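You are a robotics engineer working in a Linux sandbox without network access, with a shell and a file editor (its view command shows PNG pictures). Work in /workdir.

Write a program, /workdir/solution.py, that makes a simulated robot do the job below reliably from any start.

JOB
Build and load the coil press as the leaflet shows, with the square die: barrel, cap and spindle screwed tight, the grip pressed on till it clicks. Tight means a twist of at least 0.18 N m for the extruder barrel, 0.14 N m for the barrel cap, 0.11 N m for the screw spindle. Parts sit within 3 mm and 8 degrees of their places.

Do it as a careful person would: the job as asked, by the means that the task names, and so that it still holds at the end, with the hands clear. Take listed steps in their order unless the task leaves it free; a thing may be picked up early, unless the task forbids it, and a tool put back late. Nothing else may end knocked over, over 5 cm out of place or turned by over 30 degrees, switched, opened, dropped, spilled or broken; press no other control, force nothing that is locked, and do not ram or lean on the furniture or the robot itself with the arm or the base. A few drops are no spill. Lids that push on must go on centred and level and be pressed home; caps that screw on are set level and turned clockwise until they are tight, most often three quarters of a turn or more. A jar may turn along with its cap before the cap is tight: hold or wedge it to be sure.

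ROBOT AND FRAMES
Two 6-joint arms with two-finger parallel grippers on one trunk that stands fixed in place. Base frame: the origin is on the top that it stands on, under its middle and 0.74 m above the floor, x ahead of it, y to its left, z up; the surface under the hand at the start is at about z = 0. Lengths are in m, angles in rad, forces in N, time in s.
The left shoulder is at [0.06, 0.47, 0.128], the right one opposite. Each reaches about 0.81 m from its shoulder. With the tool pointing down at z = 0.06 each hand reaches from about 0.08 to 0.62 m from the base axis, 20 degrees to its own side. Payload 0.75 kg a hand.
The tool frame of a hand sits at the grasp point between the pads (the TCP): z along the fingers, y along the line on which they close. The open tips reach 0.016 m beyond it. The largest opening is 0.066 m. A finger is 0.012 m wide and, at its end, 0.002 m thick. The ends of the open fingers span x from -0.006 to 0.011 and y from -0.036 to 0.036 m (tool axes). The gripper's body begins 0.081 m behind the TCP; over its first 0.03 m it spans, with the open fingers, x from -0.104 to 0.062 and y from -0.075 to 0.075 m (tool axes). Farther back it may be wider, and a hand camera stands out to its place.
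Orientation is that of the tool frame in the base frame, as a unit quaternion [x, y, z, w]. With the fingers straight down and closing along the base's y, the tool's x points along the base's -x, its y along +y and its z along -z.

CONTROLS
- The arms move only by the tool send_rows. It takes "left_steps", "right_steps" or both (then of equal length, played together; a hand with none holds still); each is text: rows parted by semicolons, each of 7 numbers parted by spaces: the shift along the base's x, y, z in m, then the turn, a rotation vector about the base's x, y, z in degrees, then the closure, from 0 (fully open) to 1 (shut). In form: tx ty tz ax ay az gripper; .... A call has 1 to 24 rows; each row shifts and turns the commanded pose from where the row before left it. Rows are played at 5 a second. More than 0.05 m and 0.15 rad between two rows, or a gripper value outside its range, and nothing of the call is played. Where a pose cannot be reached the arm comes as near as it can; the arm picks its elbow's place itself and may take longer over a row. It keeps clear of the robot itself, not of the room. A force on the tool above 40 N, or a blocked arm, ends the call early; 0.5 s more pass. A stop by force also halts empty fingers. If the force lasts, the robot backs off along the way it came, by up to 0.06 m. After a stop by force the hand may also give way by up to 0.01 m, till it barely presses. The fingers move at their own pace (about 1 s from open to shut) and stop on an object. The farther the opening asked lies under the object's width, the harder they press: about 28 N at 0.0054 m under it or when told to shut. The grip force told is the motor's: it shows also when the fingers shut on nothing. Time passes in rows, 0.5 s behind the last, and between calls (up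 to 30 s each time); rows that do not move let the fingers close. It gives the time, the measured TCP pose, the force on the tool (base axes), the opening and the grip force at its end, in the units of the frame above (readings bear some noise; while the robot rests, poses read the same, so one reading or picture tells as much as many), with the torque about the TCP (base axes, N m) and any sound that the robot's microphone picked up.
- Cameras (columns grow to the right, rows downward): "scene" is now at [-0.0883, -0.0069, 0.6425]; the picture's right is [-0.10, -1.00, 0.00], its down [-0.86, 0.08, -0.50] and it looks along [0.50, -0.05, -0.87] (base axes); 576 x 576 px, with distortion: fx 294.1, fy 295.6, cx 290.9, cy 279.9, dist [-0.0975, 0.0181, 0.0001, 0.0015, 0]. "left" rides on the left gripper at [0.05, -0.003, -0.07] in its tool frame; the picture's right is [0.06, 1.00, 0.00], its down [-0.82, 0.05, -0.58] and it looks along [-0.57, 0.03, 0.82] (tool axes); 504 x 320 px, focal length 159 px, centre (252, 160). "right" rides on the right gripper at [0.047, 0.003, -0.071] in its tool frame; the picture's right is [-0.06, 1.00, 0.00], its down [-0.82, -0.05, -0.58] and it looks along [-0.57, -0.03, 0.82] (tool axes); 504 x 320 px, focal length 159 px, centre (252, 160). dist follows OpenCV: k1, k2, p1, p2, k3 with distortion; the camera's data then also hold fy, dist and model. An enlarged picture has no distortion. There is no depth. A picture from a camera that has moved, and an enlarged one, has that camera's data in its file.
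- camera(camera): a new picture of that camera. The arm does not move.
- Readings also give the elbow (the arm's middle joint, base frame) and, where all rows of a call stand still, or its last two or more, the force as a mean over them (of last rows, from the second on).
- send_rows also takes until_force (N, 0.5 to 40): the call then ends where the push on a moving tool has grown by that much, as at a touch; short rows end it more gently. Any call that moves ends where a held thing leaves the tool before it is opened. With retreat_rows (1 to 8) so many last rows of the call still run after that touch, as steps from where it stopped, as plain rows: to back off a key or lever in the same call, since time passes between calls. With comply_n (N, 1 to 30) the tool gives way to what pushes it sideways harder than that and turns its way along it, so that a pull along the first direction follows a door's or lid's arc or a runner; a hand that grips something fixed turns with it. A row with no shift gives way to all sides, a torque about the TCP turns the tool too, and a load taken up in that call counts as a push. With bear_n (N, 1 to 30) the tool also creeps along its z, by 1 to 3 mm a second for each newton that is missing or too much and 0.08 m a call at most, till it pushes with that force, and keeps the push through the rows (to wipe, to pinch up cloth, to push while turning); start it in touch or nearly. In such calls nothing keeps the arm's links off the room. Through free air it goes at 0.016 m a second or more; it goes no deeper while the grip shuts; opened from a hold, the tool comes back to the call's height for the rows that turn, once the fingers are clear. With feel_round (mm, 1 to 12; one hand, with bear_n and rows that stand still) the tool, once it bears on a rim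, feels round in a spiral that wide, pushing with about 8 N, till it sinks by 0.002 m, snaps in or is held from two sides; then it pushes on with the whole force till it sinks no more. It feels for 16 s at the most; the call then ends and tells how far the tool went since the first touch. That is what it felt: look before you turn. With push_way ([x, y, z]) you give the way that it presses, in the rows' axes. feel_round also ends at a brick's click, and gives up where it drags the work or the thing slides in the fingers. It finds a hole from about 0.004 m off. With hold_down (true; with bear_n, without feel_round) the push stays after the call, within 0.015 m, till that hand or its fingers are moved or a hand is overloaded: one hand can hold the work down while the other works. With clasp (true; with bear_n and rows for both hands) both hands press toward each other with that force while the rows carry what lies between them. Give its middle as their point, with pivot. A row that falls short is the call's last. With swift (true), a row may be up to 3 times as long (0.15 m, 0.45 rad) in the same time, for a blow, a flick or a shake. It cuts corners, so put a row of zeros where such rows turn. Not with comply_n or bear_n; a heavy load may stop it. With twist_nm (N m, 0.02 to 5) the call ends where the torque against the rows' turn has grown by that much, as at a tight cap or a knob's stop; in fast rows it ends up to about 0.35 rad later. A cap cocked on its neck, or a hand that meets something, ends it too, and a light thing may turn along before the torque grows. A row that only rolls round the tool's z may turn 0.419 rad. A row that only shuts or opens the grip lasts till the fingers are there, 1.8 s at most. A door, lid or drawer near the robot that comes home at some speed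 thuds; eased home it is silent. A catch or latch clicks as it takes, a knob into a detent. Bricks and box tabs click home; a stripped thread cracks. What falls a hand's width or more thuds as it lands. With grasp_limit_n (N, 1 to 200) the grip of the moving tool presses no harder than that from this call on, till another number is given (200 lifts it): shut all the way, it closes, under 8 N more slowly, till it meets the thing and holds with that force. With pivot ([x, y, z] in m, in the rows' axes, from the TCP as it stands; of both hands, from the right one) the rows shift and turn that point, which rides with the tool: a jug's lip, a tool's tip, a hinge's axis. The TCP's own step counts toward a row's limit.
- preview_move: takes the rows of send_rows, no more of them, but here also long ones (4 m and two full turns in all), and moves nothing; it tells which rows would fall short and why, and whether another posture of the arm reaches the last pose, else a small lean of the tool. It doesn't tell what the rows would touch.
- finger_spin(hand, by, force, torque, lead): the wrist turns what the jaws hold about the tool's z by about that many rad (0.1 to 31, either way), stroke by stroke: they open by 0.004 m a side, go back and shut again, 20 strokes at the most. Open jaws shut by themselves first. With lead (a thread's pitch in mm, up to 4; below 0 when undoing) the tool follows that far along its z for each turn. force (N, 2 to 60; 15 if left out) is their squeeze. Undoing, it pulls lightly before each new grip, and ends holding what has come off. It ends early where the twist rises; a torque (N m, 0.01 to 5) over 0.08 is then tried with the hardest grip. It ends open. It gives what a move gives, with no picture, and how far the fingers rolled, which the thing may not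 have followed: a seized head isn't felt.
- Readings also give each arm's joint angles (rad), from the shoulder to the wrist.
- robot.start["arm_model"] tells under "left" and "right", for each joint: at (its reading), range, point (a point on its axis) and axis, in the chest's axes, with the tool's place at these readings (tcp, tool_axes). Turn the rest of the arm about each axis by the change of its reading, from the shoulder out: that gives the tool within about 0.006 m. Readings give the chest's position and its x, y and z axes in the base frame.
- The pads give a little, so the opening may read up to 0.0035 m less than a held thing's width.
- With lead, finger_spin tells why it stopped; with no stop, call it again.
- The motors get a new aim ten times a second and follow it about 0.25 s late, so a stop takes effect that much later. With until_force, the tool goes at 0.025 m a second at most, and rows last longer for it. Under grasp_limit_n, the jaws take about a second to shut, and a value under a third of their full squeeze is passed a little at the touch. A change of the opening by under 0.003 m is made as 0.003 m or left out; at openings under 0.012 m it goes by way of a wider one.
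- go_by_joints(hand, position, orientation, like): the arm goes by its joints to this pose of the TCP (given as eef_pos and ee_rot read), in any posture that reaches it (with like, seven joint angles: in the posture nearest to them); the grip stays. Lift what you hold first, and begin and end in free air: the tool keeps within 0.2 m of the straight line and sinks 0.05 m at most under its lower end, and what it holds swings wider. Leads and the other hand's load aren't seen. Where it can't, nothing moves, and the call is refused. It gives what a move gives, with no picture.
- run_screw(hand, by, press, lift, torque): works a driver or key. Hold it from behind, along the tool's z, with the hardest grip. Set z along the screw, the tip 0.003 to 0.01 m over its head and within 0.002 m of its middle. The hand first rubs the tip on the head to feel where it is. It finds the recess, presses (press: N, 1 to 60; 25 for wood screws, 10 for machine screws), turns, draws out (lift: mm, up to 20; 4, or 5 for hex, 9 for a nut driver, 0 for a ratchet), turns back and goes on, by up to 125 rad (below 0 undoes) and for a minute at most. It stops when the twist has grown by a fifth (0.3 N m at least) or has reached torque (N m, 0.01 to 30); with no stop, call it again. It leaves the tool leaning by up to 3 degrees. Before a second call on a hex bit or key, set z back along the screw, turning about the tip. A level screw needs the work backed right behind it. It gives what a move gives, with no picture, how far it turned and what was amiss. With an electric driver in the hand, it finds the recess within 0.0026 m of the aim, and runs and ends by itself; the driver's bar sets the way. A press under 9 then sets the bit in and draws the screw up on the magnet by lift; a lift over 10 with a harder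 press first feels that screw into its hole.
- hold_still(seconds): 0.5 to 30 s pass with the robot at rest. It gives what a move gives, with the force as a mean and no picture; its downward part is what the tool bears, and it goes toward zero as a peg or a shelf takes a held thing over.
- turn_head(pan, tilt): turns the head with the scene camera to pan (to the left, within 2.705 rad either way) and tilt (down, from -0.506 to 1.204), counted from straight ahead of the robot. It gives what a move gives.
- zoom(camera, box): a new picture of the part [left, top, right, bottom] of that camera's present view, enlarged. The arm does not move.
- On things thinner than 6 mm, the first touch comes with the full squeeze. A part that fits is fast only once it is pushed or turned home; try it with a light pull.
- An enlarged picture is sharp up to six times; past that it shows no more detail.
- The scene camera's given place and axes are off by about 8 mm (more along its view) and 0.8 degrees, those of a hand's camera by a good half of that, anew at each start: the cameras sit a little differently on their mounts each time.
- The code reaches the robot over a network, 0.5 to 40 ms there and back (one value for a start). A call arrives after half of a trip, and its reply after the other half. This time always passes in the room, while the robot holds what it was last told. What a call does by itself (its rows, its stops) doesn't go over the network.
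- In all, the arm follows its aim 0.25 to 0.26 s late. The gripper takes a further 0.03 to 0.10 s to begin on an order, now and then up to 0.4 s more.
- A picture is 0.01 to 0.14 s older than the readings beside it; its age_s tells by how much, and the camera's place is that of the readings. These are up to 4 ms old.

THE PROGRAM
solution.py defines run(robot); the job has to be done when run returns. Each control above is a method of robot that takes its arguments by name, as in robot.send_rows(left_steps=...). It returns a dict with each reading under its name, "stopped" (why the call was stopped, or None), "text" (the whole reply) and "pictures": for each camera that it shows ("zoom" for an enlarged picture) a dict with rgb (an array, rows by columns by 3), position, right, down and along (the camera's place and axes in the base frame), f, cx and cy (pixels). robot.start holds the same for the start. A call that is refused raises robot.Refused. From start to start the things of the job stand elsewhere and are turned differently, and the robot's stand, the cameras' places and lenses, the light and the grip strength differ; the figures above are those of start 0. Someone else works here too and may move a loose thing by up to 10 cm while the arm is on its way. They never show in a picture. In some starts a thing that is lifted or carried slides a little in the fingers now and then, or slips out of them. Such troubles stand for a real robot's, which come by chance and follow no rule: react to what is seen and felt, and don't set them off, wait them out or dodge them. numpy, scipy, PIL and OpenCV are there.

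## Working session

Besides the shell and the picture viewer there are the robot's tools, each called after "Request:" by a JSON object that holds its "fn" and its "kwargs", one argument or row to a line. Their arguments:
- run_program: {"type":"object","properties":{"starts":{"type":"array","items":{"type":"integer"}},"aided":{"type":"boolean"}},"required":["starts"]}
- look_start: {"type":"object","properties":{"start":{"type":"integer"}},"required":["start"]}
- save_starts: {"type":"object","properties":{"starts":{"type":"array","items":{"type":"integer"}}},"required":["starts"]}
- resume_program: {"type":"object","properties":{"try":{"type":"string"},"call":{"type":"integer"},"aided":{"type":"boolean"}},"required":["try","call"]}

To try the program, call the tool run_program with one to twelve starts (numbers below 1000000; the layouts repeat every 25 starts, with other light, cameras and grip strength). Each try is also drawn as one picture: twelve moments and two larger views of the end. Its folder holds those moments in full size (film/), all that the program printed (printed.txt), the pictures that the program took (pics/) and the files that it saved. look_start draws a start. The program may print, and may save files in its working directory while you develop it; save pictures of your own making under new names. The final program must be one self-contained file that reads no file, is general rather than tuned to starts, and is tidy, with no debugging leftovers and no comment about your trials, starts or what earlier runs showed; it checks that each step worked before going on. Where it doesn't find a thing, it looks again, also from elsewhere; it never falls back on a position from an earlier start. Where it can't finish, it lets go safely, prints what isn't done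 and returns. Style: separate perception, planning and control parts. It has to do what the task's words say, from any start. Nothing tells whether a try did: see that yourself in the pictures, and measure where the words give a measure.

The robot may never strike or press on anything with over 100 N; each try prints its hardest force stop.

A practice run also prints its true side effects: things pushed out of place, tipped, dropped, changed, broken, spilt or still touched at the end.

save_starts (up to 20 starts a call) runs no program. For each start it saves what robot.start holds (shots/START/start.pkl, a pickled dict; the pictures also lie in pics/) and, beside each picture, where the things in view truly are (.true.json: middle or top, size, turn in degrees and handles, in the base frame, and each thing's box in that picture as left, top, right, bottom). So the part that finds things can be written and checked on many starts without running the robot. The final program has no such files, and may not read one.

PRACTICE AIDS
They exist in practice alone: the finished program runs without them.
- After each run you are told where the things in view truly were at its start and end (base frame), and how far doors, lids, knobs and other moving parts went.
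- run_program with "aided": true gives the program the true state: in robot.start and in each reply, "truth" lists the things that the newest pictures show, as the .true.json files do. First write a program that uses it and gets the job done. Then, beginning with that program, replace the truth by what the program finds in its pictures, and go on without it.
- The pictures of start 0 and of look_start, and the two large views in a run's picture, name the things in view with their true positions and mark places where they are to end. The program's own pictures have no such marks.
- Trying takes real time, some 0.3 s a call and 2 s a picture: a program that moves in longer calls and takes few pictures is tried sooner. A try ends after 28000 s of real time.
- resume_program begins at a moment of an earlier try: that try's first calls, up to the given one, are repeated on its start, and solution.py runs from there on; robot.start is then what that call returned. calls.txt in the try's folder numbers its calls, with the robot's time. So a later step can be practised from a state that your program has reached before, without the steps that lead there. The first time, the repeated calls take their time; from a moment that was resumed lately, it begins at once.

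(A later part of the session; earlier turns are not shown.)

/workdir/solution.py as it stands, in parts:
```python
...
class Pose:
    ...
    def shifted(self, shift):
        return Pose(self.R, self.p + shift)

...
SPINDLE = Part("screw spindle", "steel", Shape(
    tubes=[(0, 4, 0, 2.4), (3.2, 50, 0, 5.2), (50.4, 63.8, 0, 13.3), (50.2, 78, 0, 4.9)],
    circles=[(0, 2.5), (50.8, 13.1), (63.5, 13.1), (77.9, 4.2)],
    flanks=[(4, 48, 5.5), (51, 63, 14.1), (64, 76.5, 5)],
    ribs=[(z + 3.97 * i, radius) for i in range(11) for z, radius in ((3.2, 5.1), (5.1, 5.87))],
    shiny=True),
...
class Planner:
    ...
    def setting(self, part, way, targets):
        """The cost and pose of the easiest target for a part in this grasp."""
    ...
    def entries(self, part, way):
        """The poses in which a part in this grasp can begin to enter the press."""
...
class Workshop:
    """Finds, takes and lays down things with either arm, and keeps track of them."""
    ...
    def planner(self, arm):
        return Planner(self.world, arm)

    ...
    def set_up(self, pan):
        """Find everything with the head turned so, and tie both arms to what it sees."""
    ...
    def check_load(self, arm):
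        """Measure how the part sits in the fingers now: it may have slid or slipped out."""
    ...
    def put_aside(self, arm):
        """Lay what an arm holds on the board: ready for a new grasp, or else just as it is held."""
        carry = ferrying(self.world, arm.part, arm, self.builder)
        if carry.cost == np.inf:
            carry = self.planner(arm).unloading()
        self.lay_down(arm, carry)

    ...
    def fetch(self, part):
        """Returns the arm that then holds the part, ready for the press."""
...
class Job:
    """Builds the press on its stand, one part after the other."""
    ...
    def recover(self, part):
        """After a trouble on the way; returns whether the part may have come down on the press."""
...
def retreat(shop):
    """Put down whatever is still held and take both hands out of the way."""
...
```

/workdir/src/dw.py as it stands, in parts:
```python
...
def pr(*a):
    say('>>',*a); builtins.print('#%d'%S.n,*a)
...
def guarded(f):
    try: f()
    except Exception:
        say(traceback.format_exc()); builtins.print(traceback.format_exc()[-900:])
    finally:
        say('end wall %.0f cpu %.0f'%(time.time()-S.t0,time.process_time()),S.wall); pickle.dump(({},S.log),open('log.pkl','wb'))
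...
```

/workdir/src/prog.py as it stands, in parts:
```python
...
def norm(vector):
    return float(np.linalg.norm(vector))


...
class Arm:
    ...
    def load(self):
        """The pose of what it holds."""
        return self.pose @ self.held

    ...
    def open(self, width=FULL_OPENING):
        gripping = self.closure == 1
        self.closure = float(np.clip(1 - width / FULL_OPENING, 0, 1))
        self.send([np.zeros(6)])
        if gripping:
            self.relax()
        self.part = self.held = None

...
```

View /workdir/view/a.png

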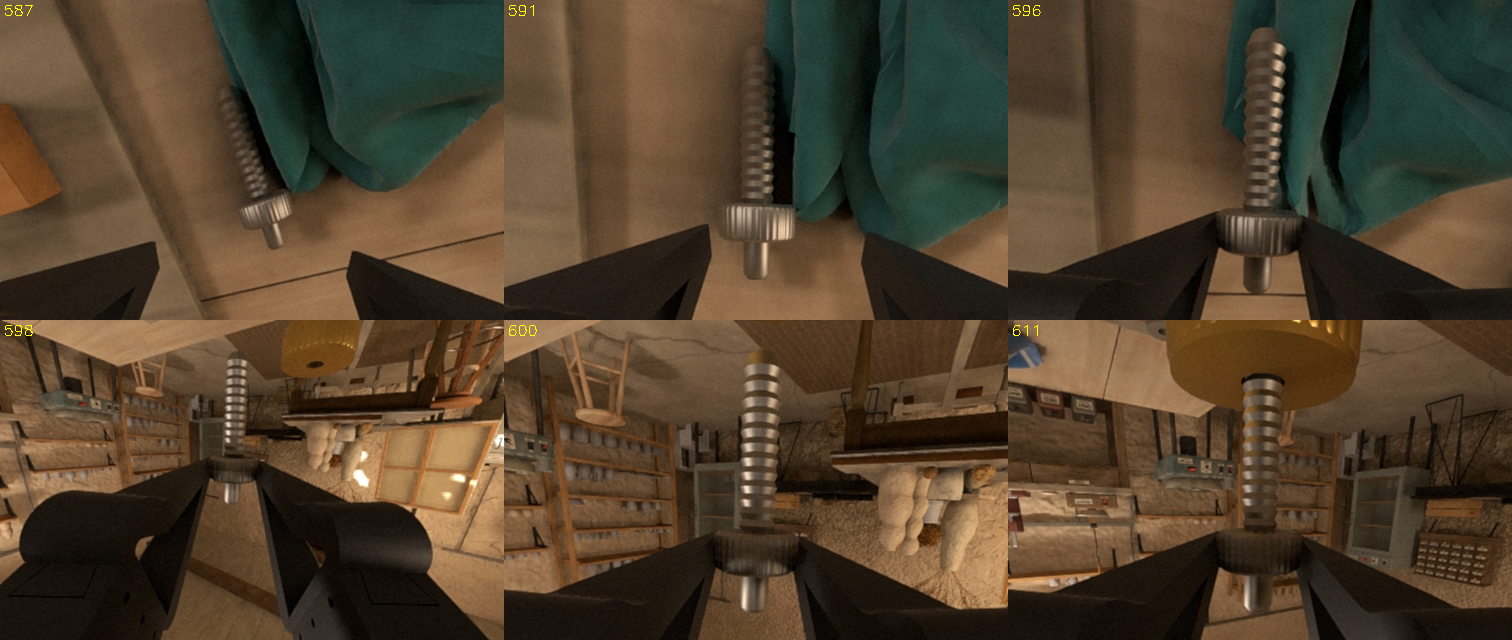

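```bash
cd /workdir; cat src/p1_models.py; grep -n "def find_cloths" -A28 src/p2_vision.py
```

```text
# ======================================================================================
# Part models (mm; origin on the axis at the lower end, z up as built in)
# ======================================================================================

class Shape:
    """A body of tubes and boxes, with the edges that a picture of it shows.

    tubes: (z0, z1, inner radius, outer radius); boxes: (low corner, high corner);
    circles: (z, radius); ribs: circles that show only from close by;
    flanks: (z0, z1, radius) of outlines; lines: (end, end);
    screen: another shape in the same frame that may hide these edges.
    """

    def __init__(self, tubes=(), boxes=(), circles=(), ribs=(), flanks=(), lines=(), screen=None,
                 shiny=False):
        self.screen, self.shiny = screen, shiny
        self.ribs = np.reshape(ribs, (-1, 2)) / 1000
        self.tubes = np.reshape(tubes, (-1, 4)) / 1000
        self.boxes = np.reshape(boxes, (-1, 2, 3)) / 1000
        self.circles = np.reshape(circles, (-1, 2)) / 1000
        self.flanks = np.reshape(flanks, (-1, 3)) / 1000
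        self.lines = np.reshape(lines, (-1, 2, 3)) / 1000

    def contains(self, points, skin=0.0003):
        radius, z = np.hypot(points[..., 0], points[..., 1]), points[..., 2]
        inside = np.zeros(z.shape, bool)
        for z0, z1, inner, outer in self.tubes:
            inside |= ((z > z0 + skin) & (z < z1 - skin) & (radius < outer - skin)
                       & (radius >= (inner + skin if inner else 0)))
        for low, high in self.boxes:
            inside |= ((points > low + skin) & (points < high - skin)).all(-1)
        return inside | self.screen.contains(points) if self.screen else inside

    def distance(self, points):
        """Signed distance of points from the body, its bores counted as filled."""
        radius, z = np.hypot(points[:, 0], points[:, 1]), points[:, 2]
        excess = [np.column_stack([radius - outer, np.maximum(z0 - z, z - z1)])
                  for z0, z1, _, outer in self.tubes]
        excess += [np.maximum(low - points, points - high) for low, high in self.boxes]
        return np.min([np.linalg.norm(np.maximum(e, 0), axis=1) + np.minimum(e.max(1), 0)
                       for e in excess], axis=0)

    def edges(self, eye, step, close=False):
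        """Points and tangents of the edges that can be seen from the point eye."""
        points, tangents, lines = [], [], list(self.lines)
        for z, radius in [*self.circles, *self.ribs] if close else self.circles:
            a = around(max(8, int(2 * np.pi * radius / step)))
            points.append(np.column_stack([radius * np.cos(a), radius * np.sin(a), z + 0 * a]))
            tangents.append(np.column_stack([-np.sin(a), np.cos(a), 0 * a]))
        for z0, z1, radius in self.flanks:
            spread = np.arccos(radius / max(np.hypot(eye[0], eye[1]), radius))
            for side in (-spread, spread) if spread > 0.2 else ():
                foot = radius * heading(np.arctan2(eye[1], eye[0]) + side)
                lines.append((foot + z0 * Z, foot + z1 * Z))
        for a, b in lines:
            count = max(2, int(norm(b - a) / step))
            points.append(a + np.outer((np.arange(count) + 0.5) / count, b - a))
            tangents.append(np.tile(unit(b - a), (count, 1)))
        points, tangents = np.vstack(points), np.vstack(tangents)
        rays = eye - points
        rays /= np.linalg.norm(rays, axis=1, keepdims=True)
        reach = 0.0008 * 1.16 ** np.arange(34)
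        seen = ~self.contains(points[:, None] + rays[:, None] * reach[:, None]).any(1)
        return points[seen], tangents[seen]

    @cached_property
    def hull(self):
        """Points that span the body."""
        points = [outer * heading(a) + z * Z for z0, z1, _, outer in self.tubes
                  for z in (z0, z1) for a in around(16)]
        points += [(x, y, z) for box in self.boxes
                   for x in box[:, 0] for y in box[:, 1] for z in box[:, 2]]
        return np.array(points)

    @cached_property
    def bounds(self):
        return self.hull.min(0), self.hull.max(0)

    @cached_property
    def core(self):
        """Points well inside the tubes: from any side they show the body's colour."""
        return np.array([(0.65 * outer + 0.35 * inner) * heading(a) + (z0 + k * (z1 - z0)) * Z
                         for z0, z1, inner, outer in self.tubes
                         for k in (0.25, 0.75) for a in around(8, k)])


class Heap:
    """Cloths on the table, as mounds over the covered cells of a grid."""

    def __init__(self, covered, cell):
        covered = covered.astype(np.uint8)
        outside, inside = (cv2.distanceTransform(m, cv2.DIST_L2, 5) for m in (1 - covered, covered))
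        self.beyond, self.cell = (outside - inside) * cell, cell
        self.bounds = np.zeros(3), np.array([*np.multiply(covered.shape, cell), 0.065])
        self.give = 0.004       # how deep the hand may brush into them

    def distance(self, points):
        cells = (points[:, :2] / self.cell).astype(int).clip(0, np.subtract(self.beyond.shape, 1))
        beyond = self.beyond[cells[:, 0], cells[:, 1]]
        slope = 0.8 * (points[:, 2] - 0.015) + 0.6 * beyond
        return np.max([beyond, slope, points[:, 2] - self.bounds[1][2]], axis=0) + self.give


def stacked(layers, screens=()):
    """One shape out of (shape, height in m) pairs on a common axis, screened by further ones."""
    def gather(name, upward):
        return 1000 * np.concatenate([getattr(shape, name) + height * np.array(upward)
                                      for shape, height in layers])

    return Shape(gather("tubes", (1, 1, 0, 0)), gather("boxes", Z), gather("circles", (1, 0)),
                 gather("ribs", (1, 0)), gather("flanks", (1, 1, 0)), gather("lines", Z),
                 stacked(screens) if screens else None)


def rectangle(x, y, z):
    corners = [(-x, -y, z), (x, -y, z), (x, y, z), (-x, y, z)]
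    return list(zip(corners, corners[1:] + corners[:1]))


def block(x, y, z):
    """An upright box with its origin in the middle of its foot."""
    posts = [((a, b, 0), (a, b, z)) for a in (-x, x) for b in (-y, y)]
    return Shape(boxes=[((-x, -y, 0), (x, y, z))],
                 lines=rectangle(x, y, 0) + rectangle(x, y, z) + posts)


def slug(height, chamfer, bands=()):
    low, high, face = chamfer, height - chamfer, 16 - chamfer
    return Shape(tubes=[(0, height, 0, face), (low, high, 0, 16)], flanks=[(low, high, 16)],
                 circles=[(0, face), (height, face)] + [(z, 16) for z in (low, high, *bands)])


@dataclass(frozen=True)
class Thread:
    pitch: float            # m
    tight: float            # the twist that counts as tight, N m
    squeeze: float          # a grip that slips only well beyond that twist, N

    @property
    def rise(self):
        return self.pitch / (2 * np.pi)

    @property
    def sought(self):
        """The twist at which turning ends, with a margin over the one that counts as tight."""
        return 1.3 * self.tight


@dataclass(frozen=True, eq=False)
class Part:
    name: str
    colour: str
    shape: Shape
    width: float = 0        # between the fingers when it is held (m, like the next four)
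    hold: float = 0         # height of the finger tips on it then
    entry: float = 0        # height over the stand's foot at which its lower end enters
    seat: float = 0         # the same once it is built in
    sink: float = 0         # how far the hand goes down past the entry
    tip: float = 0          # tilt that leads it in; below 0 if it goes over the part beneath
    squeeze: float = 200    # most that the grip may press, N
    thread: Thread = None
    two_way: bool = False   # either end may be the top

    @property
    def height(self):
        return float(self.shape.bounds[1][2])

    @property
    def stands(self):
        """Whether it rests on its end when loose."""
        return self.height < 0.05

    @property
    def lies(self):
        """Whether it can rest on its side."""
        return self.hold > 0 and self.height > 0.015

    def middle(self, pose):
        return pose.at(self.height / 2)

    def flipped(self, pose):
        """The pose with the part's ends changed over."""
        return pose @ Pose(rot_y(np.pi), self.height * Z)

    def apart(self, pose, other):
        """How far its middles in two poses are from each other."""
        return norm(self.middle(pose) - self.middle(other))


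STAND = Part("stand", "brass", Shape(
    tubes=[(41, 50, 11.8, 35), (50, 64.9, 11.8, 21.5), (64.9, 68, 19.1, 21.6)],
    boxes=[((-75, -55, 0), (75, 55, 13.5)), ((32, -24.5, 0), (46, 24.5, 49)),
           ((-46, -24.5, 0), (-32, 24.5, 49))],
    circles=[(68, 21.57), (68, 19.13), (64.9, 11.84), (64.9, 19.13), (50, 35), (41, 35),
             (50, 21.4)]))
RING = Part("sealing ring", "red", Shape(
    tubes=[(0, 4.9, 22.3, 28)], circles=[(4.9, 28), (4.9, 22.3), (0, 28), (0, 22.3)]),
    0.0057, 0.0015, 0.068, 0.050, tip=-0.32, squeeze=20, two_way=True)
SQUARE_HOLE = Shape(tubes=[(0, 9, 0, 18.5)], lines=rectangle(6.42, 6.42, 9))
DIE = Part("square die", "brass", Shape(
    tubes=[(0, 9, 0, 18.5)], circles=[(9, 18.5), (0, 18.5)], lines=rectangle(6.42, 6.42, 9)),
    0.037, 0.004, 0.068, 0.065, 0.005, 0.15, two_way=True)
BARREL = Part("extruder barrel", "steel", Shape(
    tubes=[(0, 23, 21.8, 26.8), (19, 95, 16.7, 21)], flanks=[(0, 23, 27.3), (23, 85, 21)],
    circles=[(0, 26.6), (0, 21.8), (23, 26.9), (94.9, 21), (94.9, 16.7)], shiny=True),
    0.042, 0.040, 0.068, 0.0545, 0.01, -0.14, thread=Thread(0.003, 0.18, 18))
RED_PLUG = Part("terracotta clay plug", "clay", slug(24, 2),
                0.032, 0.012, 0.150, 0.074, 0.011, 0.15, two_way=True)
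WHITE_PLUG = Part("white clay plug", "white", slug(24, 2),
                  0.032, 0.012, 0.150, 0.098, 0.011, 0.15, two_way=True)
PISTON = Part("extruder piston", "blue", slug(20, 1.5, (8.3, 11.65)),
              0.032, 0.010, 0.150, 0.122, 0.009, 0.15, two_way=True)
CAP = Part("barrel cap", "brass", Shape(
    tubes=[(0, 22, 6.4, 26.3)], flanks=[(0, 22, 26.7)],
    circles=[(22, 26.35), (22, 6.4), (0, 26.1), (0, 21.7)]),
    0.053, 0.0055, 0.150, 0.138, 0.01, -0.14, thread=Thread(0.003, 0.14, 16))
SPINDLE = Part("screw spindle", "steel", Shape(
    tubes=[(0, 4, 0, 2.4), (3.2, 50, 0, 5.2), (50.4, 63.8, 0, 13.3), (50.2, 78, 0, 4.9)],
    circles=[(0, 2.5), (50.8, 13.1), (63.5, 13.1), (77.9, 4.2)],
    flanks=[(4, 48, 5.5), (51, 63, 14.1), (64, 76.5, 5)],
    ribs=[(z + 3.97 * i, radius) for i in range(11) for z, radius in ((3.2, 5.1), (5.1, 5.87))],
    shiny=True),
    0.028, 0.0505, 0.160, 0.142, 0.01, thread=Thread(0.004, 0.11, 26))
GRIP = Part("black hand grip", "black", Shape(
    tubes=[(2, 18, 0, 27.6), (0, 20, 0, 25.9)], circles=[(20.2, 25.75), (0, 26.2)],
    flanks=[(3, 17, 28.5)]), 0.056, 0.0045, 0.220, 0.2035, 0.016, -0.1)
UNDERSIDES = {CAP: Shape(tubes=[(0, 22, 0, 26.3)], circles=[(0, 21.7)]),
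              GRIP: Shape(tubes=[(0, 20, 0, 26.2)], circles=[(0, 4.8)])}    # what tells them apart
CHARGE = [RED_PLUG, WHITE_PLUG, PISTON]     # these slide down the barrel
ORDER = [RING, DIE, BARREL, *CHARGE, CAP, SPINDLE, GRIP]

BOARD = Part("ware board", None, block(340, 130, 12))
BLOCK = Part("wooden block", "wood", Shape(
    tubes=[(0, 28, 6, 20)], boxes=[((-20, -20, 0), (20, 20, 28))], circles=[(28, 6.5)],
    lines=1000 * block(20, 20, 28).lines), 0.05)
ROUND_DIE = Part("round die", "steel", Shape(
    tubes=[(0, 9, 0, 18.5)], circles=[(9, 18.5), (0, 18.5), (9, 6.5)]), 0.037)
STRAP_DIE = Part("strap die", "black", Shape(
    tubes=[(0, 9, 0, 18.5)], circles=[(9, 18.5), (0, 18.5)]), 0.037)
BYSTANDERS = [BLOCK, ROUND_DIE, STRAP_DIE]
RAILS = {part: Part("rails", None, block(26, 26, 8)) for part in (RING, DIE)}
LEAFLET = Part("leaflet", None, Shape(
    boxes=[((-215, -100 + i * 16.5, 0), (215, -72 + i * 16.5, 27 + i * 27)) for i in range(10)]))
LEAFLET_EDGES = Shape(
    boxes=[((-210, -96, 0), (210, 96, 0.1))],
    lines=rectangle(210, 96, 3) + [((-210, 57, 264), (210, 57, 264))]
    + [((x, -96, 3), (x, 57, 264)) for x in (-210, 210)])
SHEET_EDGES = Shape(
    boxes=1000 * LEAFLET_EDGES.boxes, lines=1000 * LEAFLET_EDGES.lines[[0, 4, 5, 6]])
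MAST = Part("camera mast", None, Shape(tubes=[(0, 700, 0, 30), (0, 40, 0, 52)]))
PEDESTAL = Shape(tubes=[(0, 15, 0, 120), (0, 150, 0, 68)])     # under each shoulder

# A finger's cross sections in the tool frame: z, lowest and highest x, and the inner and
# outer y beyond half of the opening.
FINGER = np.array([(16, -1.3, 8.6, 0, 1.8), (8, -4, 10.2, 0.7, 5.3), (-2, -7.5, 12.2, 1.7, 9.7),
                   (-15, -12, 14.9, 3, 15.3), (-30, -17, 17, 4.4, 28),
                   (-45, -22.5, 19, 5.8, 42), (-60, -28, 21, 7, 42)]) / 1000
PINCH = np.array([0.0036, 0, 0.012])    # midway between the pads
TIPS = np.array([(-0.006, 0, 0.016), (0.011, 0, 0.016)])    # what a finger's end touches with


def finger_points(opening, side):
    return np.array([(x, side * (opening / 2 + y), z) for z, *across in FINGER
                     for x in across[:2] for y in across[2:]])


def finger_outline(opening):
    """The edges of both fingers as the hand's camera sees them."""
    corners = np.array([(8.6, 0.03, 15.97), (-1.26, -0.1, 15.58), (-20.65, 5.38, -40),
                        (8.64, 1.6, 15.97), (14.89, 15.31, -15)]) + 500 * opening * Y
    lines = corners[[(0, 1), (1, 2), (3, 4), (0, 3)],]
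    return Shape(boxes=[((0, 0, 0), (0.1, 0.1, 0.1))], lines=[*lines, *lines * [1, -1, 1]])


def ends(part, pose):
    """A part's pose, also seen from its other end if that may be the top."""
    return [pose, part.flipped(pose)][:1 + part.two_way]


def attitudes(part, middle, close=False):
    """Poses in which a loose part may rest with its middle at a point; more for a close look."""
    axes, count = [], 72 if close and not part.stands else 24
    slopes = (0.45,) * (part in ORDER)
    if close:
        slopes += (1.1, 2.5) if part in (RING, DIE, CAP) else (0.85,) * (part is GRIP)
    if part is not SPINDLE:
        axes += [Z] + [unit(Z + slope * heading(a)) for a in around(8) for slope in slopes]
    if part is CAP:     # upside down, it looks quite different
        axes += [-axis for axis in axes if axis[2] > 0.8]
    if part.lies:
        alike = part.two_way or part is GRIP    # both ends have one outline
        axes += [unit(heading(a) + rise * Z) for a in around(count)[:count // (1 + alike)]
                 for rise in {BARREL: (-0.08,), SPINDLE: (0, 0.2)}.get(part, (0,))]
    return [Pose(turn_onto(Z, axis) @ rot_z(yaw), middle - axis * part.height / 2)
            for axis in axes for yaw in (around(5) / 4 if len(part.shape.lines) else [0])]
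495:def find_cloths(table):
496-    """A mask of the large patches of an overhead view that are greener or bluer than wood."""
497-    odd = ((table.chroma[..., 0] < TABLE_HUE[0] - 0.25) & (table.free > 0)).astype(np.uint8)
498-    cloths = np.zeros(odd.shape, np.uint8)
499-    for patch in patches(cv2.morphologyEx(odd, cv2.MORPH_CLOSE, np.ones((15, 15))), 4500):
500-        closed = cv2.morphologyEx(patch.astype(np.uint8), cv2.MORPH_CLOSE, np.ones((45, 45)))
501-        outlines, _ = cv2.findContours(closed, cv2.RETR_EXTERNAL, cv2.CHAIN_APPROX_SIMPLE)
502-        cv2.drawContours(cloths, outlines, -1, 1, -1)
503-    return cloths
504-
505-
506-def find_floor(table):
507-    """A mask of the rug that an overhead view shows beyond the table's edge."""
508-    warmth = cv2.blur(table.chroma[..., :2] - TABLE_HUE, (9, 9))
509-    grain = cv2.resize(cv2.blur(np.max(table.oriented_edges(2), axis=0), (9, 9)), table.size)
510-    rug = ((warmth > 0.04) & (warmth < 0.35)).all(2) & (grain > 0.25) & (table.free > 0)
511-    beyond = [patch for patch in patches(rug, 15000) if patch[:40].any() or patch[-40:].any()]
512-    return np.any([np.zeros(rug.shape), *beyond], axis=0).astype(np.uint8)
513-
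514-
515-def find_mount(view, opening):
516-    """The hand camera's true pose in the tool frame, from where it sees the fingers."""
517-    guesses = [Pose(p=depth * view.pose.axis) for depth in np.arange(-0.02, 0.021, 0.002)]
518-    fingers = locate(view, finger_outline(opening), None, guesses, 0.02,
519-                     np.repeat([0.006, 0.004], 3), keep=5)
520-    return fingers.pose.inv @ view.pose
521-
522-
523-def fit_offsets(chain, sightings, surveyed):
```

```bash
cd /workdir; cat src/p4_control.py; cat mk.sh tr.sh; cat src/dw.py
```

```text
# ======================================================================================
# Control
# ======================================================================================

FULL_OPENING = 0.066
STIFFNESS = np.array([43, 140, 200, 78, 37, 10.4])      # of the joints, N m per rad


class Link:
    """Passes calls to the robot and keeps the newest readings."""

    def __init__(self, robot):
        self.robot, self.now = robot, robot.start

    def __call__(self, control, **arguments):
        try:
            reply = getattr(self.robot, control)(**arguments)
        except self.robot.Refused as refusal:
            raise Trouble(f"the robot refused: {refusal}") from refusal
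        if "left_eef_pos" in reply:
            self.now = reply
        return reply


class Arm:
    """One arm with its camera. Its poses are corrected for the joints' zero errors."""

    def __init__(self, link, hand):
        self.link, self.hand = link, hand
        self.chain = Chain(link.now, hand)
        self.offsets = np.zeros(6)      # true joint angles minus their readings
        self.shift = np.zeros(3)        # from the frame of its readings to the working frame
        self.slack = np.zeros(6)        # where each command stands in its dead band
        self.closure = 0.0
        self.parked = False
        self.lens = link.now["pictures"][hand]
        given = self.read_pose.inv @ camera_pose(self.lens)
        self.mount = find_mount(View(self.lens, given), self.opening)
        self.cast = np.zeros(2)         # of its camera's colours
        self.part, self.held = None, None       # what it holds, and where in the tool frame

    def read(self, name):
        return self.link.now[f"{self.hand}_{name}"]

    @property
    def read_pose(self):
        return Pose(Rotation.from_quat(self.read("ee_rot")).as_matrix(), self.read("eef_pos"))

    @property
    def q(self):
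        return self.chain.inverse(self.read_pose.shifted(self.shift)) + self.offsets

    @property
    def pose(self):
        return self.chain.forward(self.q)

    @property
    def eye(self):
        return self.pose(self.mount.p)

    @property
    def opening(self):
        return self.read("opening")

    @property
    def load(self):
        """The pose of what it holds."""
        return self.pose @ self.held

    def rebase(self, shift):
        self.shift = self.shift + shift
        self.chain.shoulder = self.chain.shoulder + shift

    def spheres(self):
        load = self.held(self.part.shape.hull) if self.part else ()
        return hand_spheres(self.opening, load)

    def carrying(self, target, tool):
        """The tool pose nearest to a given one that puts the load's foot and axis on a target."""
        load = tool @ self.held
        R = turn_onto(load.axis, target.axis)
        if self.part is DIE:
            R = rot_z(wrap(target.yaw - Pose(R @ load.R).yaw, np.pi / 2)) @ R
        return tool.turned(R, load.p).shifted(target.p - load.p)

    def send(self, steps, **options):
        """Play rows of shift and turn; returns why they were stopped, if they were."""
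        for first in range(0, len(steps), 24):
            rows = [" ".join(f"{v:.6f}" for v in (*step[:3], *np.degrees(step[3:]), self.closure))
                    for step in steps[first:first + 24]]
            reply = self.link("send_rows", **{f"{self.hand}_steps": ";".join(rows)}, **options)
            if reply["stopped"]:
                self.relax()
                return reply["stopped"]
        return None

    def relax(self):
        """Note that the robot has put the command onto the measured pose."""
        droop, play = self.chain.dead_band(self.q)
        self.slack = np.clip(-droop, -play, play)

    def follow(self, path, force=None, rest=1, **options):
        """Go through joint postures, one a row, taking up the dead bands on the way.

        With a force, the tool is taken to be in touch, and bears on the work that hard.
        """
        start = last = self.q
        droop, play = self.chain.dead_band(start)
        aims, side = [start + droop + self.slack], np.clip(self.slack / play, -1, 1)
        for q in path:
            droop, play = self.chain.dead_band(q)
            moving = np.abs(q - last) > 0.25 * np.sqrt(play * 0.002)
            side, last = np.where(moving, np.sign(q - last), side), np.where(moving, q, last)
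            bend = 0 if force is None else force @ self.chain.jacobian(q, PINCH)[:3] / STIFFNESS
            aims.append(last + droop + side * play + bend)
        poses = [self.chain.forward(aim - self.offsets) for aim in aims]
        steps = []
        for a, b in zip(poses, poses[1:]):
            step = np.r_[b.p - a.p, rotvec(b.R @ a.R.T)]
            count = 1 + int(max(norm(step[:3]) / 0.048, norm(step[3:]) / 0.145))
            steps += [step / count] * count
        stopped = self.send(steps + [np.zeros(6)] * rest, **options)
        if not stopped:
            self.slack = aims[-1] - droop - self.q
        if not stopped and force is None:
            moved = (np.abs(self.q - start) > 0.004) & (np.abs(side) == 1)
            self.slack = np.where(moved, side * play, np.clip(self.slack, -play, play))
        return stopped

    def line(self, goal, step=0.012, **options):
        """Go straight to a pose, by about step a row."""
        start = self.pose
        span = max(norm(goal.p - start.p), 0.15 * norm(rotvec(goal.R @ start.R.T)))
        count = 1 + int(span / step)
        path = [self.chain.inverse(start.toward(goal, (i + 1) / count)) for i in range(count)]
        return self.follow(path, **options)

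    def swing(self, start, centre, angle, sink=0.0, **options):
        """Turn from a pose about the vertical through a point, sinking by so much."""
        shares = np.linspace(0, 1, 2 + int(abs(angle) / 0.125))[1:]
        poses = [start.turned(rot_z(s * angle), centre).shifted(-s * sink * Z) for s in shares]
        return self.follow([self.chain.inverse(pose) for pose in poses], **options)

    def settle(self, goal, point=PINCH, aside=0.0005, height=0.0015, tilt=0.02, tries=8):
        """Correct until a point of the tool frame is in its place within these tolerances.

        Joints that would have to cross their dead band first are spared where others will do.
        """
        weights, stalled = 1 / np.array([aside, aside, height, tilt, tilt, tilt]), []
        for _ in range(tries):
            q, pose, play = self.q, self.pose, self.chain.dead_band(self.q)[1]
            miss = weights * np.r_[goal(point) - pose(point), rotvec(goal.R @ pose.R.T)]
            slopes = weights[:, None] * self.chain.jacobian(q, point)

            def correction(free):
                used = slopes * free
                damping = np.diag(0.02 * (slopes ** 2).sum(0))
                step = np.linalg.solve(used.T @ used + damping, used.T @ miss)
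                doubt = 0.12 * (np.abs(np.sign(step) * play - self.slack) + np.abs(step) + play / 4)
                return norm(np.r_[slopes @ step - miss, (slopes * doubt * free).ravel()]), step

            _, step = min(map(correction, product((0, 1), repeat=6)), key=lambda c: c[0])
            if norm(miss) < 1 or not step.any() or self.follow([q + step]):
                break
            if norm(slopes @ (self.q - q)) > 0.25 * norm(slopes @ step):
                stalled = []
            elif np.abs(sum(stalled := [*stalled, step])).max() > 0.012:    # it is blocked
                self.slack = self.slack + sum(stalled)
                break

    def travel(self, postures):
        """Go by the joints through some postures, easing in and out."""
        corners = np.array([self.q, *postures])
        marks = np.r_[0, np.cumsum([joint_span(a, b) + 1e-9 for a, b in zip(corners, corners[1:])])]
        share = np.linspace(0, 1, 3 + int(marks[-1] / 0.08))[1:]
        along = marks[-1] * (share - 0.12 * np.sin(2 * np.pi * share))
        return self.follow(np.column_stack([np.interp(along, marks, q) for q in corners.T]))

    def open(self, width=FULL_OPENING):
        gripping = self.closure == 1
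        self.closure = float(np.clip(1 - width / FULL_OPENING, 0, 1))
        self.send([np.zeros(6)])
        if gripping:
            self.relax()
        self.part = self.held = None

    def shut(self, squeeze):
        self.closure = 1.0
        self.send([np.zeros(6)], grasp_limit_n=squeeze)

    def bear_down(self):
        """Press straight down ever harder, then ease off; returns whether something clicked."""
        goal = self.pose.shifted(-0.002 * Z)
        for force in (10, 18, 24, 29, 34):
            stopped = self.line(goal, force=-force * Z, rest=3)
            clicked = any(sound in self.link.now["text"] for sound in ("snap", "click"))
            if clicked or stopped:
                break
        self.line(self.pose, force=0 * Z)
        return clicked

    def outlook(self, tool):
        """The geometry of the hand's whole view at a tool pose."""
        return View(self.lens, tool @ self.mount)

    def mask(self, view, tool, load=True):
        """Hide the fingers in a view, and what they hold."""
        for side in (1, -1):
            view.hide(tool(finger_points(self.opening, side)), 2)
        if load and self.part:
            view.hide_body(self.part.shape, tool @ self.held)
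        return view

    def look(self, points=None, margin=0.0, load=True):
        """A new view from the hand, enlarged on some points."""
        view = take_view(self.link, self.hand, self.outlook(self.pose), points, margin)
        view.chroma[..., :2] -= self.cast
        return self.mask(view, self.pose, load)


def take_view(link, camera, whole, points, margin):
    """A new picture of a camera whose whole view is given, enlarged to show some points."""
    share, centre = 1.0, whole.size / 2
    if points is not None:
        pixels = whole.project(points)
        extent = np.ptp(pixels, axis=0) + 2 * margin / max(whole.pixel_size(points.mean(0)), 1e-4)
        share = np.clip((extent / whole.size).max(), 1 / 5.5, 1)
        centre = (pixels.min(0) + pixels.max(0)) / 2
    half = whole.size * share / 2
    centre = np.clip(centre, half, whole.size - half)
    box = [float(v) for v in (*(centre - half), *(centre + half))]
    return View(link("zoom", camera=camera, box=box)["pictures"]["zoom"], whole.pose)
#!/bin/bash
# mk.sh            -> dev wrapper for a full run;  mk.sh RUN TAG [upto] -> resume wrapper
cd /workdir; python build.py
if [ -z "$1" ]; then
printf "import sys; sys.path.insert(0,'/workdir/src')\nimport dw\ndef run(robot): dw.full(robot)\n" > solution.py
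else
d=$(ls -d /workdir/runs/$1* | head -1)
printf "import sys; sys.path.insert(0,'/workdir/src')\nimport dw\ndef run(robot): dw.resume(robot,'$d/ck_$2.pkl',${3:-9})\n" > solution.py
basename $d; grep "checkpoint $2 " $d/trace.txt
fi
#!/bin/bash
# tr.sh RUNPREFIX from to [grep -v pattern]
d=$(ls -d /workdir/runs/$1* | head -1)
awk -F'[# ]' -v a=$2 -v b=$3 '$2>=a && $2<=b' $d/trace.txt | grep -v -E "${4:-zzzz}" | sed -E 's/ t[0-9]+ / /; s/ [0-9.]+s mid-stand/ m/; s/TRUE mid-stand/T/; s/-0\.00/0/g; s/0\.00/0/g; s/1\.00/1/g' | cut -c1-175
"""Practice wrapper round prog: traces to a file, crops, checkpoints."""
from dv import *
import prog, copyreg, traceback, builtins
S=type('S',(),dict(n=0,crops=0,shop=None,truth={},wall={},t=0.,t0=time.time(),f=None,log=[]))
def say(*a):
    if S.f is None: S.f=open('trace.txt','a',buffering=1)
    builtins.print('#%d t%.0f'%(S.n,S.t),*a,file=S.f)
def pr(*a):
    say('>>',*a); builtins.print('#%d'%S.n,*a)
prog.print=pr
def tdict(r):
    t=r.get('truth')
    if t is None: return {}
    return {x['name']:x for x in (t['things'] if isinstance(t,dict) else t)}
_call=Link.__call__
def call(s,control,**k):
    w=time.time()
    try: r=_call(s,control,**k)
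    finally: S.n+=1
    S.wall[control]=S.wall.get(control,np.zeros(3))+[1,time.time()-w,sum(v.count(';')+1 for a,v in k.items() if 'steps' in a)]
    S.t=r.get('t',S.t); S.truth.update(tdict(r)); S.fresh=tdict(r)
    S.log.append((control,k,{a:b for a,b in r.items() if a not in('pictures','truth')}))
    if r.get('stopped'): say('STOP',r['stopped'][:110])
    if control=='send_rows':
        h=[l for l in r['text'].split('\n') if 'heard' in l or 'short' in l]
        if h: say('TEXT',h)
    return r
Link.__call__=call
STATIC={**{p.name:p for p in vars(prog).values() if isinstance(p,Part)},**{'rails '+k.name:p for k,p in RAILS.items()}}
def getpart(n): return STATIC[n]
def mkpart(d): return Part(**d)
def redpart(p):
    for k,v in STATIC.items():
        if v is p: return getpart,(k,)
    return mkpart,(dict(vars(p)),)
copyreg.pickle(Part,redpart)
def save(w,tag):
    r=w.link.robot; w.link.robot=None; w.calls=S.n
    pickle.dump(w,open('ck_%s.pkl'%tag,'wb')); w.link.robot=r; say('checkpoint',tag,'call',S.n)
def fix(w):
    h=w.cloths.shape; h.bounds[1][2]=.065; h.give=getattr(h,'give',.004); w.laid_down=getattr(w,"laid_down",[]); w.world.mishaps=getattr(w.world,"mishaps",[]); [setattr(a,"cast",getattr(a,"cast",np.zeros(2))) for a in w.arms]
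def load(robot,path):
    w=pickle.load(open(path,'rb')); w.link.robot=robot; S.n=w.calls; S.shop=w; fix(w); return w
def trace(cls,name,f,before=None):
    o=getattr(cls,name)
    def g(s,*a,**k):
        if before: before(s,*a,**k)
        t=time.process_time(); r=o(s,*a,**k)
        if f: f(s,r,time.process_time()-t,*a,**k)
        return r
    setattr(cls,name,g)
def mm(p): return '[%s]'%' '.join('%.1f'%(1000*v) for v in p)
def pp(P): return mm(P.p)+'(%.2f %.2f %.2f)'%tuple(P.axis)
def tr(name):
    t=getattr(S,'fresh',{}).get(name)
    if not t: return ''
    s=S.truth.get('extruder stand'); 
    rel=np.array(t['centre'])-[*s['centre'][:2],s['foot_top_z'][0]] if s and 'foot_top_z' in s else np.array(t['centre'])
    return 'TRUE mid-stand %s y%.0f t%.0f'%(mm(rel),t['yaw'],t['tilt'])
def keep(im,txt):
    os.makedirs('c',exist_ok=True)
    if im.shape[1]<504: im=cv2.copyMakeBorder(im,0,0,0,504-im.shape[1],0)
    cv2.putText(im,'%d #%d %s'%(S.crops,S.n,txt),(3,13),0,0.45,(0,255,255),1,cv2.LINE_AA); cv2.imwrite('c/%03d.jpg'%S.crops,im); S.crops+=1
_look=Arm.look
def look(s,*a,**k):
    S.view=_look(s,*a,**k); return S.view
Arm.look=look
def on_sight(s,r,t,arm,part,guesses,radius,shape=None,doubt=None):
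    v=S.view; shape=shape or part.shape
    os.makedirs('v',exist_ok=True)
    pickle.dump(dict(jpg=cv2.imencode('.png',v.rgb)[1],f=v.f,centre=v.centre,pose=v.pose,free=np.packbits(v.free),part=part,guesses=guesses,radius=radius,shape=shape,doubt=doubt,result=r),open('v/%03d.pkl'%S.crops,'wb'))
    st=s.world.places[STAND]
    say(' c%d'%S.crops,arm.hand[0],part.name[-12:],pp(r.pose),'e%.2f c%.2f s%.2f'%(r.edges,r.colour,r.score),'d',mm(part.middle(r.pose)-part.middle(guesses[0])),'%.1fs'%t,
        *(('mid-stand',mm(part.middle(r.pose)-st.p),tr(part.name)) if tr(part.name) else ()))
    keep(draw(v,shape,r.pose,k=320/v.rgb.shape[0]),'%s e%.2f c%.2f s%.2f'%(part.name,r.edges,r.colour,r.score))
trace(Workshop,'sight',on_sight)
def on_survey(s,r,t):
    for p,P in s.world.places.items():
        if p.name not in('cloths','camera mast','rails'): say('  place',p.name,pp(P),'yaw %.0f'%np.degrees(P.yaw))
    say('survey %.1fs'%t); v=S.table; im=v.rgb[:,:,::-1].copy(); im[v.free==0]=im[v.free==0]*.7
    for p,P in s.world.places.items():
        if p in ORDER+BYSTANDERS+[STAND,BOARD]: draw(v,p.shape,P,im,1)
    cv2.imwrite('survey%d.jpg'%S.n,im)
trace(Workshop,'survey',on_survey)
_over=prog.overhead
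def over(*a,**k):
    S.table=_over(*a,**k); return S.table
prog.overhead=over
trace(Workshop,'calibrate',lambda s,r,t,arm: say('calibrated',arm.hand,np.degrees(arm.offsets),mm(arm.shift)))
trace(Workshop,'pick',lambda s,r,t,arm,part,c: say('picked held',pp(arm.held),'op',arm.opening) if r else say('lies otherwise'),
      lambda s,arm,part,c: say('PICK',arm.hand[0],part.name,'cost %.1f lean %.0f tool'%(c.cost,np.degrees(np.arcsin(-c.grasp.R[2,0]))),np.round((c.source@c.grasp).axis,2),'->',pp(c.target)))
trace(Workshop,'check_load',lambda s,r,t,arm: say('held',pp(arm.held),'op',arm.opening))
trace(Workshop,'lay_down',None,lambda s,arm,c: say('LAY',arm.hand[0],arm.part.name,pp(c.target)))
trace(Workshop,'search',None,lambda s,part: say('SEARCH',part.name))
trace(Workshop,'set_up',lambda s,r,t,pan: save(s,'setup'))
trace(Arm,'shut',lambda s,r,t,n: say('shut',n,'op %.1f F %.0f'%(s.opening*1000,s.read('finger_force'))) if not S.quiet else 0)
S.quiet=False
def on_follow(s,r,t,path,*a,**k):
    if S.lead and s.part:
        st=S.shop.world.places[STAND]; say('    foot',mm(s.load.p-st.p),'aim',mm((s.chain.forward(path[-1])@s.held).p-st.p),'tilt %.2f'%angle_between(s.load.axis,Z),'F',np.round(s.read('wrist_force')).astype(int))
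S.lead=False
trace(Arm,'follow',on_follow)
def on_lead(s,r,t,arm,part,level,trim): say('led in',r,mm(arm.load.p-s.stand.p),'tilt %.2f'%angle_between(arm.load.axis,Z),'F',np.round(arm.read('wrist_force')),'op %.1f'%(arm.opening*1000))
trace(Job,'lead_in',on_lead,lambda s,arm,part,level,trim: say('LEAD',arm.hand[0],part.name,'lean %.0f'%np.degrees(angle_between(level.axis,-Z)),'stretch %.2f'%arm.chain.stretch(level),mm(trim)))
trace(Job,'lead_in',lambda *a: setattr(S,'lead',False),lambda *a: setattr(S,'lead',True))
trace(Job,'hook_on',lambda s,r,t,arm,level,trim: on_lead(s,r,t,arm,RING,level,trim),lambda s,arm,level,trim: say('HOOK',arm.hand[0],'lean %.0f'%np.degrees(angle_between(level.axis,-Z)),'ahead',np.round(unit((level(PINCH)-level(arm.held.p))*[1,1,0]),2),mm(trim)))
trace(Job,'hook_on',lambda *a: setattr(S,'lead',False),lambda *a: setattr(S,'lead',True))
trace(Workshop,'calibrate_by',lambda s,r,t,arm,part,ch: say('by',part.name,r))
trace(Job,'inspect',lambda s,r,t,arm,part,*a,**k: say('  on press',pp(r.pose),'yaw %.0f'%np.degrees(r.pose.yaw)))
def b_stroke(*a): S.quiet=True
def on_stroke(s,r,t,arm,part,start,angle,vig):
    S.quiet=False; L=S.log[-3][2]
    say('stroke %.0f deg v%d Mz %.2f'%(np.degrees(angle),vig,L[arm.hand+'_moment'][2]),'op %.1f F%.0f'%(L[arm.hand+'_opening']*1000,L[arm.hand+'_finger_force']),'TWIST' if r else '')
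trace(Job,'stroke',on_stroke,b_stroke)
trace(Arm,'bear_down',lambda s,r,t: setattr(S,'lead',False),lambda s: setattr(S,'lead',True))
trace(Job,'install',None,lambda s,part: (save(s.shop,str(ORDER.index(part))),say('=====',part.name,'wall %.0f'%(time.time()-S.t0))))
trace(Planner,'delivery',lambda s,r,t,part,src: say('  delivery',s.arm.hand[0],'cost %.1f %.1fs'%(r.cost,t)) if not S.quiet else 0)
_f=prog.ferrying
def ferry2(*a):
    t=time.process_time(); S.quiet=True; r=_f(*a); S.quiet=False; say('  ferry',a[2].hand,'%.1f s cost %.1f'%(time.process_time()-t,r.cost)); return r
prog.ferrying=ferry2
trace(Workshop,'__init__',lambda s,r,t,robot: setattr(S,'shop',s))
def guarded(f):
    try: f()
    except Exception:
        say(traceback.format_exc()); builtins.print(traceback.format_exc()[-900:])
    finally:
        say('end wall %.0f cpu %.0f'%(time.time()-S.t0,time.process_time()),S.wall); pickle.dump(({},S.log),open('log.pkl','wb'))
def full(robot): guarded(lambda: prog.run(robot))
def resume(robot,path,upto=9):
    def go():
        w=load(robot,path); keep_all=list(ORDER); job=Job(w)
        try:
            for part in ORDER[len(w.world.built):upto]:
                job.install(part); w.world.built.append(part); w.world.move_press(job.stand); pr('The',part.name,'is in place.')
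        except Trouble as e: pr('Stopped',e)
        save(w,'end')
        if upto==9: retreat(w)
    guarded(go)
```

```bash
cd /workdir; cat src/flip.py; ls shots | tr '\n' ' ' | cut -c1-400; python - <<'E'
import json,glob,numpy as np
for n in range(25):
    fs=glob.glob(f'/workdir/shots/{n}/pics/*.true.json')+glob.glob(f'/workdir/shots/{n}/*.true.json')
    T={}
    for f in fs:
        d=json.load(open(f)); d=d['things'] if isinstance(d,dict) else d
        for t in d: T[t['name']]=t
    flip=T['coil press leaflet']['centre'][0]>0.4 if 'coil press leaflet' in T else None
    C=[np.array([0.382,0.415]),np.array([0.322,-0.541])] if not flip else [np.array([0.318,-0.515]),np.array([0.377,0.441])]
    out=[]
    for k,t in T.items():
        if 'shirt' in k or 'towel' in k or 'leaflet' in k or 'centre' not in t: continue
        p=np.array(t['centre'][:2])
        d=min(np.linalg.norm(p-c) for c in C)
        if d<0.19: out.append('%s %s d%.3f'%(k,np.round(t['centre'],3),d))
    print(n,out)
E
```

```text
"""Practice: put the cap and the grip on edge or upside down, then let the program fetch them."""
from dw import *
def rests(part,spot,how):
    if how=='edge':
        level=Pose(rot_y(np.pi/2),(-part.height/2,0,part.shape.bounds[1][0]))
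        return [Pose(rot_z(y),spot)@level for y in around(12)]
    return [Pose(rot_z(y),spot)@Pose(rot_y(np.pi),part.height*Z) for y in around(18)]
def move(shop,part,how,rng):
    w=shop.world
    for arm in shop.by_nearness(w.places[part].p):
      if not shop.planner(arm).viewpoints(w.places[part].p): continue
      for _ in range(3):
        shop.find(arm,part)
        if how=='down' and w.places[part].axis[2]<-.9: return
        pl=shop.planner(arm)
        spots=[s for s in free_spots(w,part,[arm]) if pl.reaches(part,s)][:6]
        T=[r for s in spots for r in rests(part,s,how)]; T=[T[i] for i in rng.permutation(len(T))[:16]]
        carry=pl.carry(part,w.places[part],lambda way:[r@Pose(rot_z(t-bearing(way))) for r in T[:8] for t in around(2)] if how=='edge' else T)
        say('flip carry',carry.cost)
        if carry.cost==np.inf: break
        if shop.pick(arm,part,carry):
            shop.lay_down(arm,carry); shop.laid_down=[]; return
    raise Trouble('no carry')
def go(robot):
    def f():
        shop=Workshop(robot); shop.set_up(0); job=Job(shop)
        rng=np.random.default_rng(int(abs(robot.start['left_eef_pos'][0])*1e4))
        for part in (GRIP,CAP):
            try:
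                pr('FLIP',part.name); move(shop,part,'edge',rng)
                if rng.random()<.8: move(shop,part,'down',rng)
            except Trouble as e: pr('flip trouble',e); job.recover(part)
            pr('now',pp(shop.world.places.get(part,Pose()))); shop.world.places.pop(part,None); save(shop,part.name[-3:])
            for _ in range(8):
                try:
                    arm=shop.fetch(part); pr('FETCHED',pp(arm.load),tr(part.name)); shop.put_aside(arm); break
                except Trouble as e: pr('Trouble',e); job.recover(part)
        retreat(shop)
    guarded(f)
0 1 10 11 12 13 14 15 16 17 18 19 2 20 21 22 23 24 25 26 27 3 300 301 302 303 304 305 306 307 308 309 310 311 312 313 314 315 316 317 318 319 320 321 322 323 324 325 326 327 328 329 330 331 332 333 334 335 336 337 338 339 340 341 342 343 344 345 346 347 348 349 350 351 352 353 354 355 356 357 358 359 360 361 362 363 364 365 366 367 368 369 370 371 372 373 374 375 376 377 378 379 4 5 6 7 8 9 
0 ['screw spindle [0.446 0.288 0.012] d0.142']
1 []
2 ['screw spindle [0.521 0.29  0.018] d0.187']
3 []
4 []
5 ['black hand grip [0.385 0.237 0.022] d0.178']
6 []
7 ['black hand grip [0.423 0.272 0.02 ] d0.149']
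8 []
9 ['extruder barrel [ 0.406 -0.397  0.036] d0.167', 'screw spindle [0.481 0.269 0.017] d0.176']
10 ['screw spindle [0.33  0.238 0.012] d0.184']
11 []
12 ['screw spindle [0.36  0.3   0.012] d0.117']
13 []
14 ['screw spindle [0.449 0.255 0.024] d0.173']
15 []
16 []
17 []
18 ['black hand grip [0.461 0.262 0.021] d0.172']
19 []
20 ['screw spindle [0.516 0.287 0.012] d0.185']
21 ['screw spindle [0.457 0.301 0.012] d0.136']
22 ['screw spindle [0.474 0.324 0.012] d0.129']
23 []
24 []
```

```bash
cd /workdir; cat > src/cloth.py <<'E'
"""Practice: only fetch the spindle, carry it over the press and lay it down."""
from dw import *
def go(robot,part=SPINDLE):
    def f():
        shop=Workshop(robot); shop.set_up(0); job=Job(shop)
        for _ in range(8):
            try:
                arm=shop.fetch(part); pr('FETCHED',arm.hand,'op %.1f'%(1000*arm.opening))
                pl=shop.planner(arm); way=arm.held.inv
                cost,target=pl.setting(part,way,pl.entries(part,way))
                shop.go(arm,(target@way).shifted(.03*Z)); shop.check_load(arm); shop.put_aside(arm); break
            except Trouble as e: pr('Trouble',e); job.recover(part)
        retreat(shop)
    guarded(f)
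E
printf "import sys; sys.path.insert(0,'/workdir/src')\nimport cloth\ndef run(robot): cloth.go(robot)\n" > solution.py
```

```text
(no output)
```

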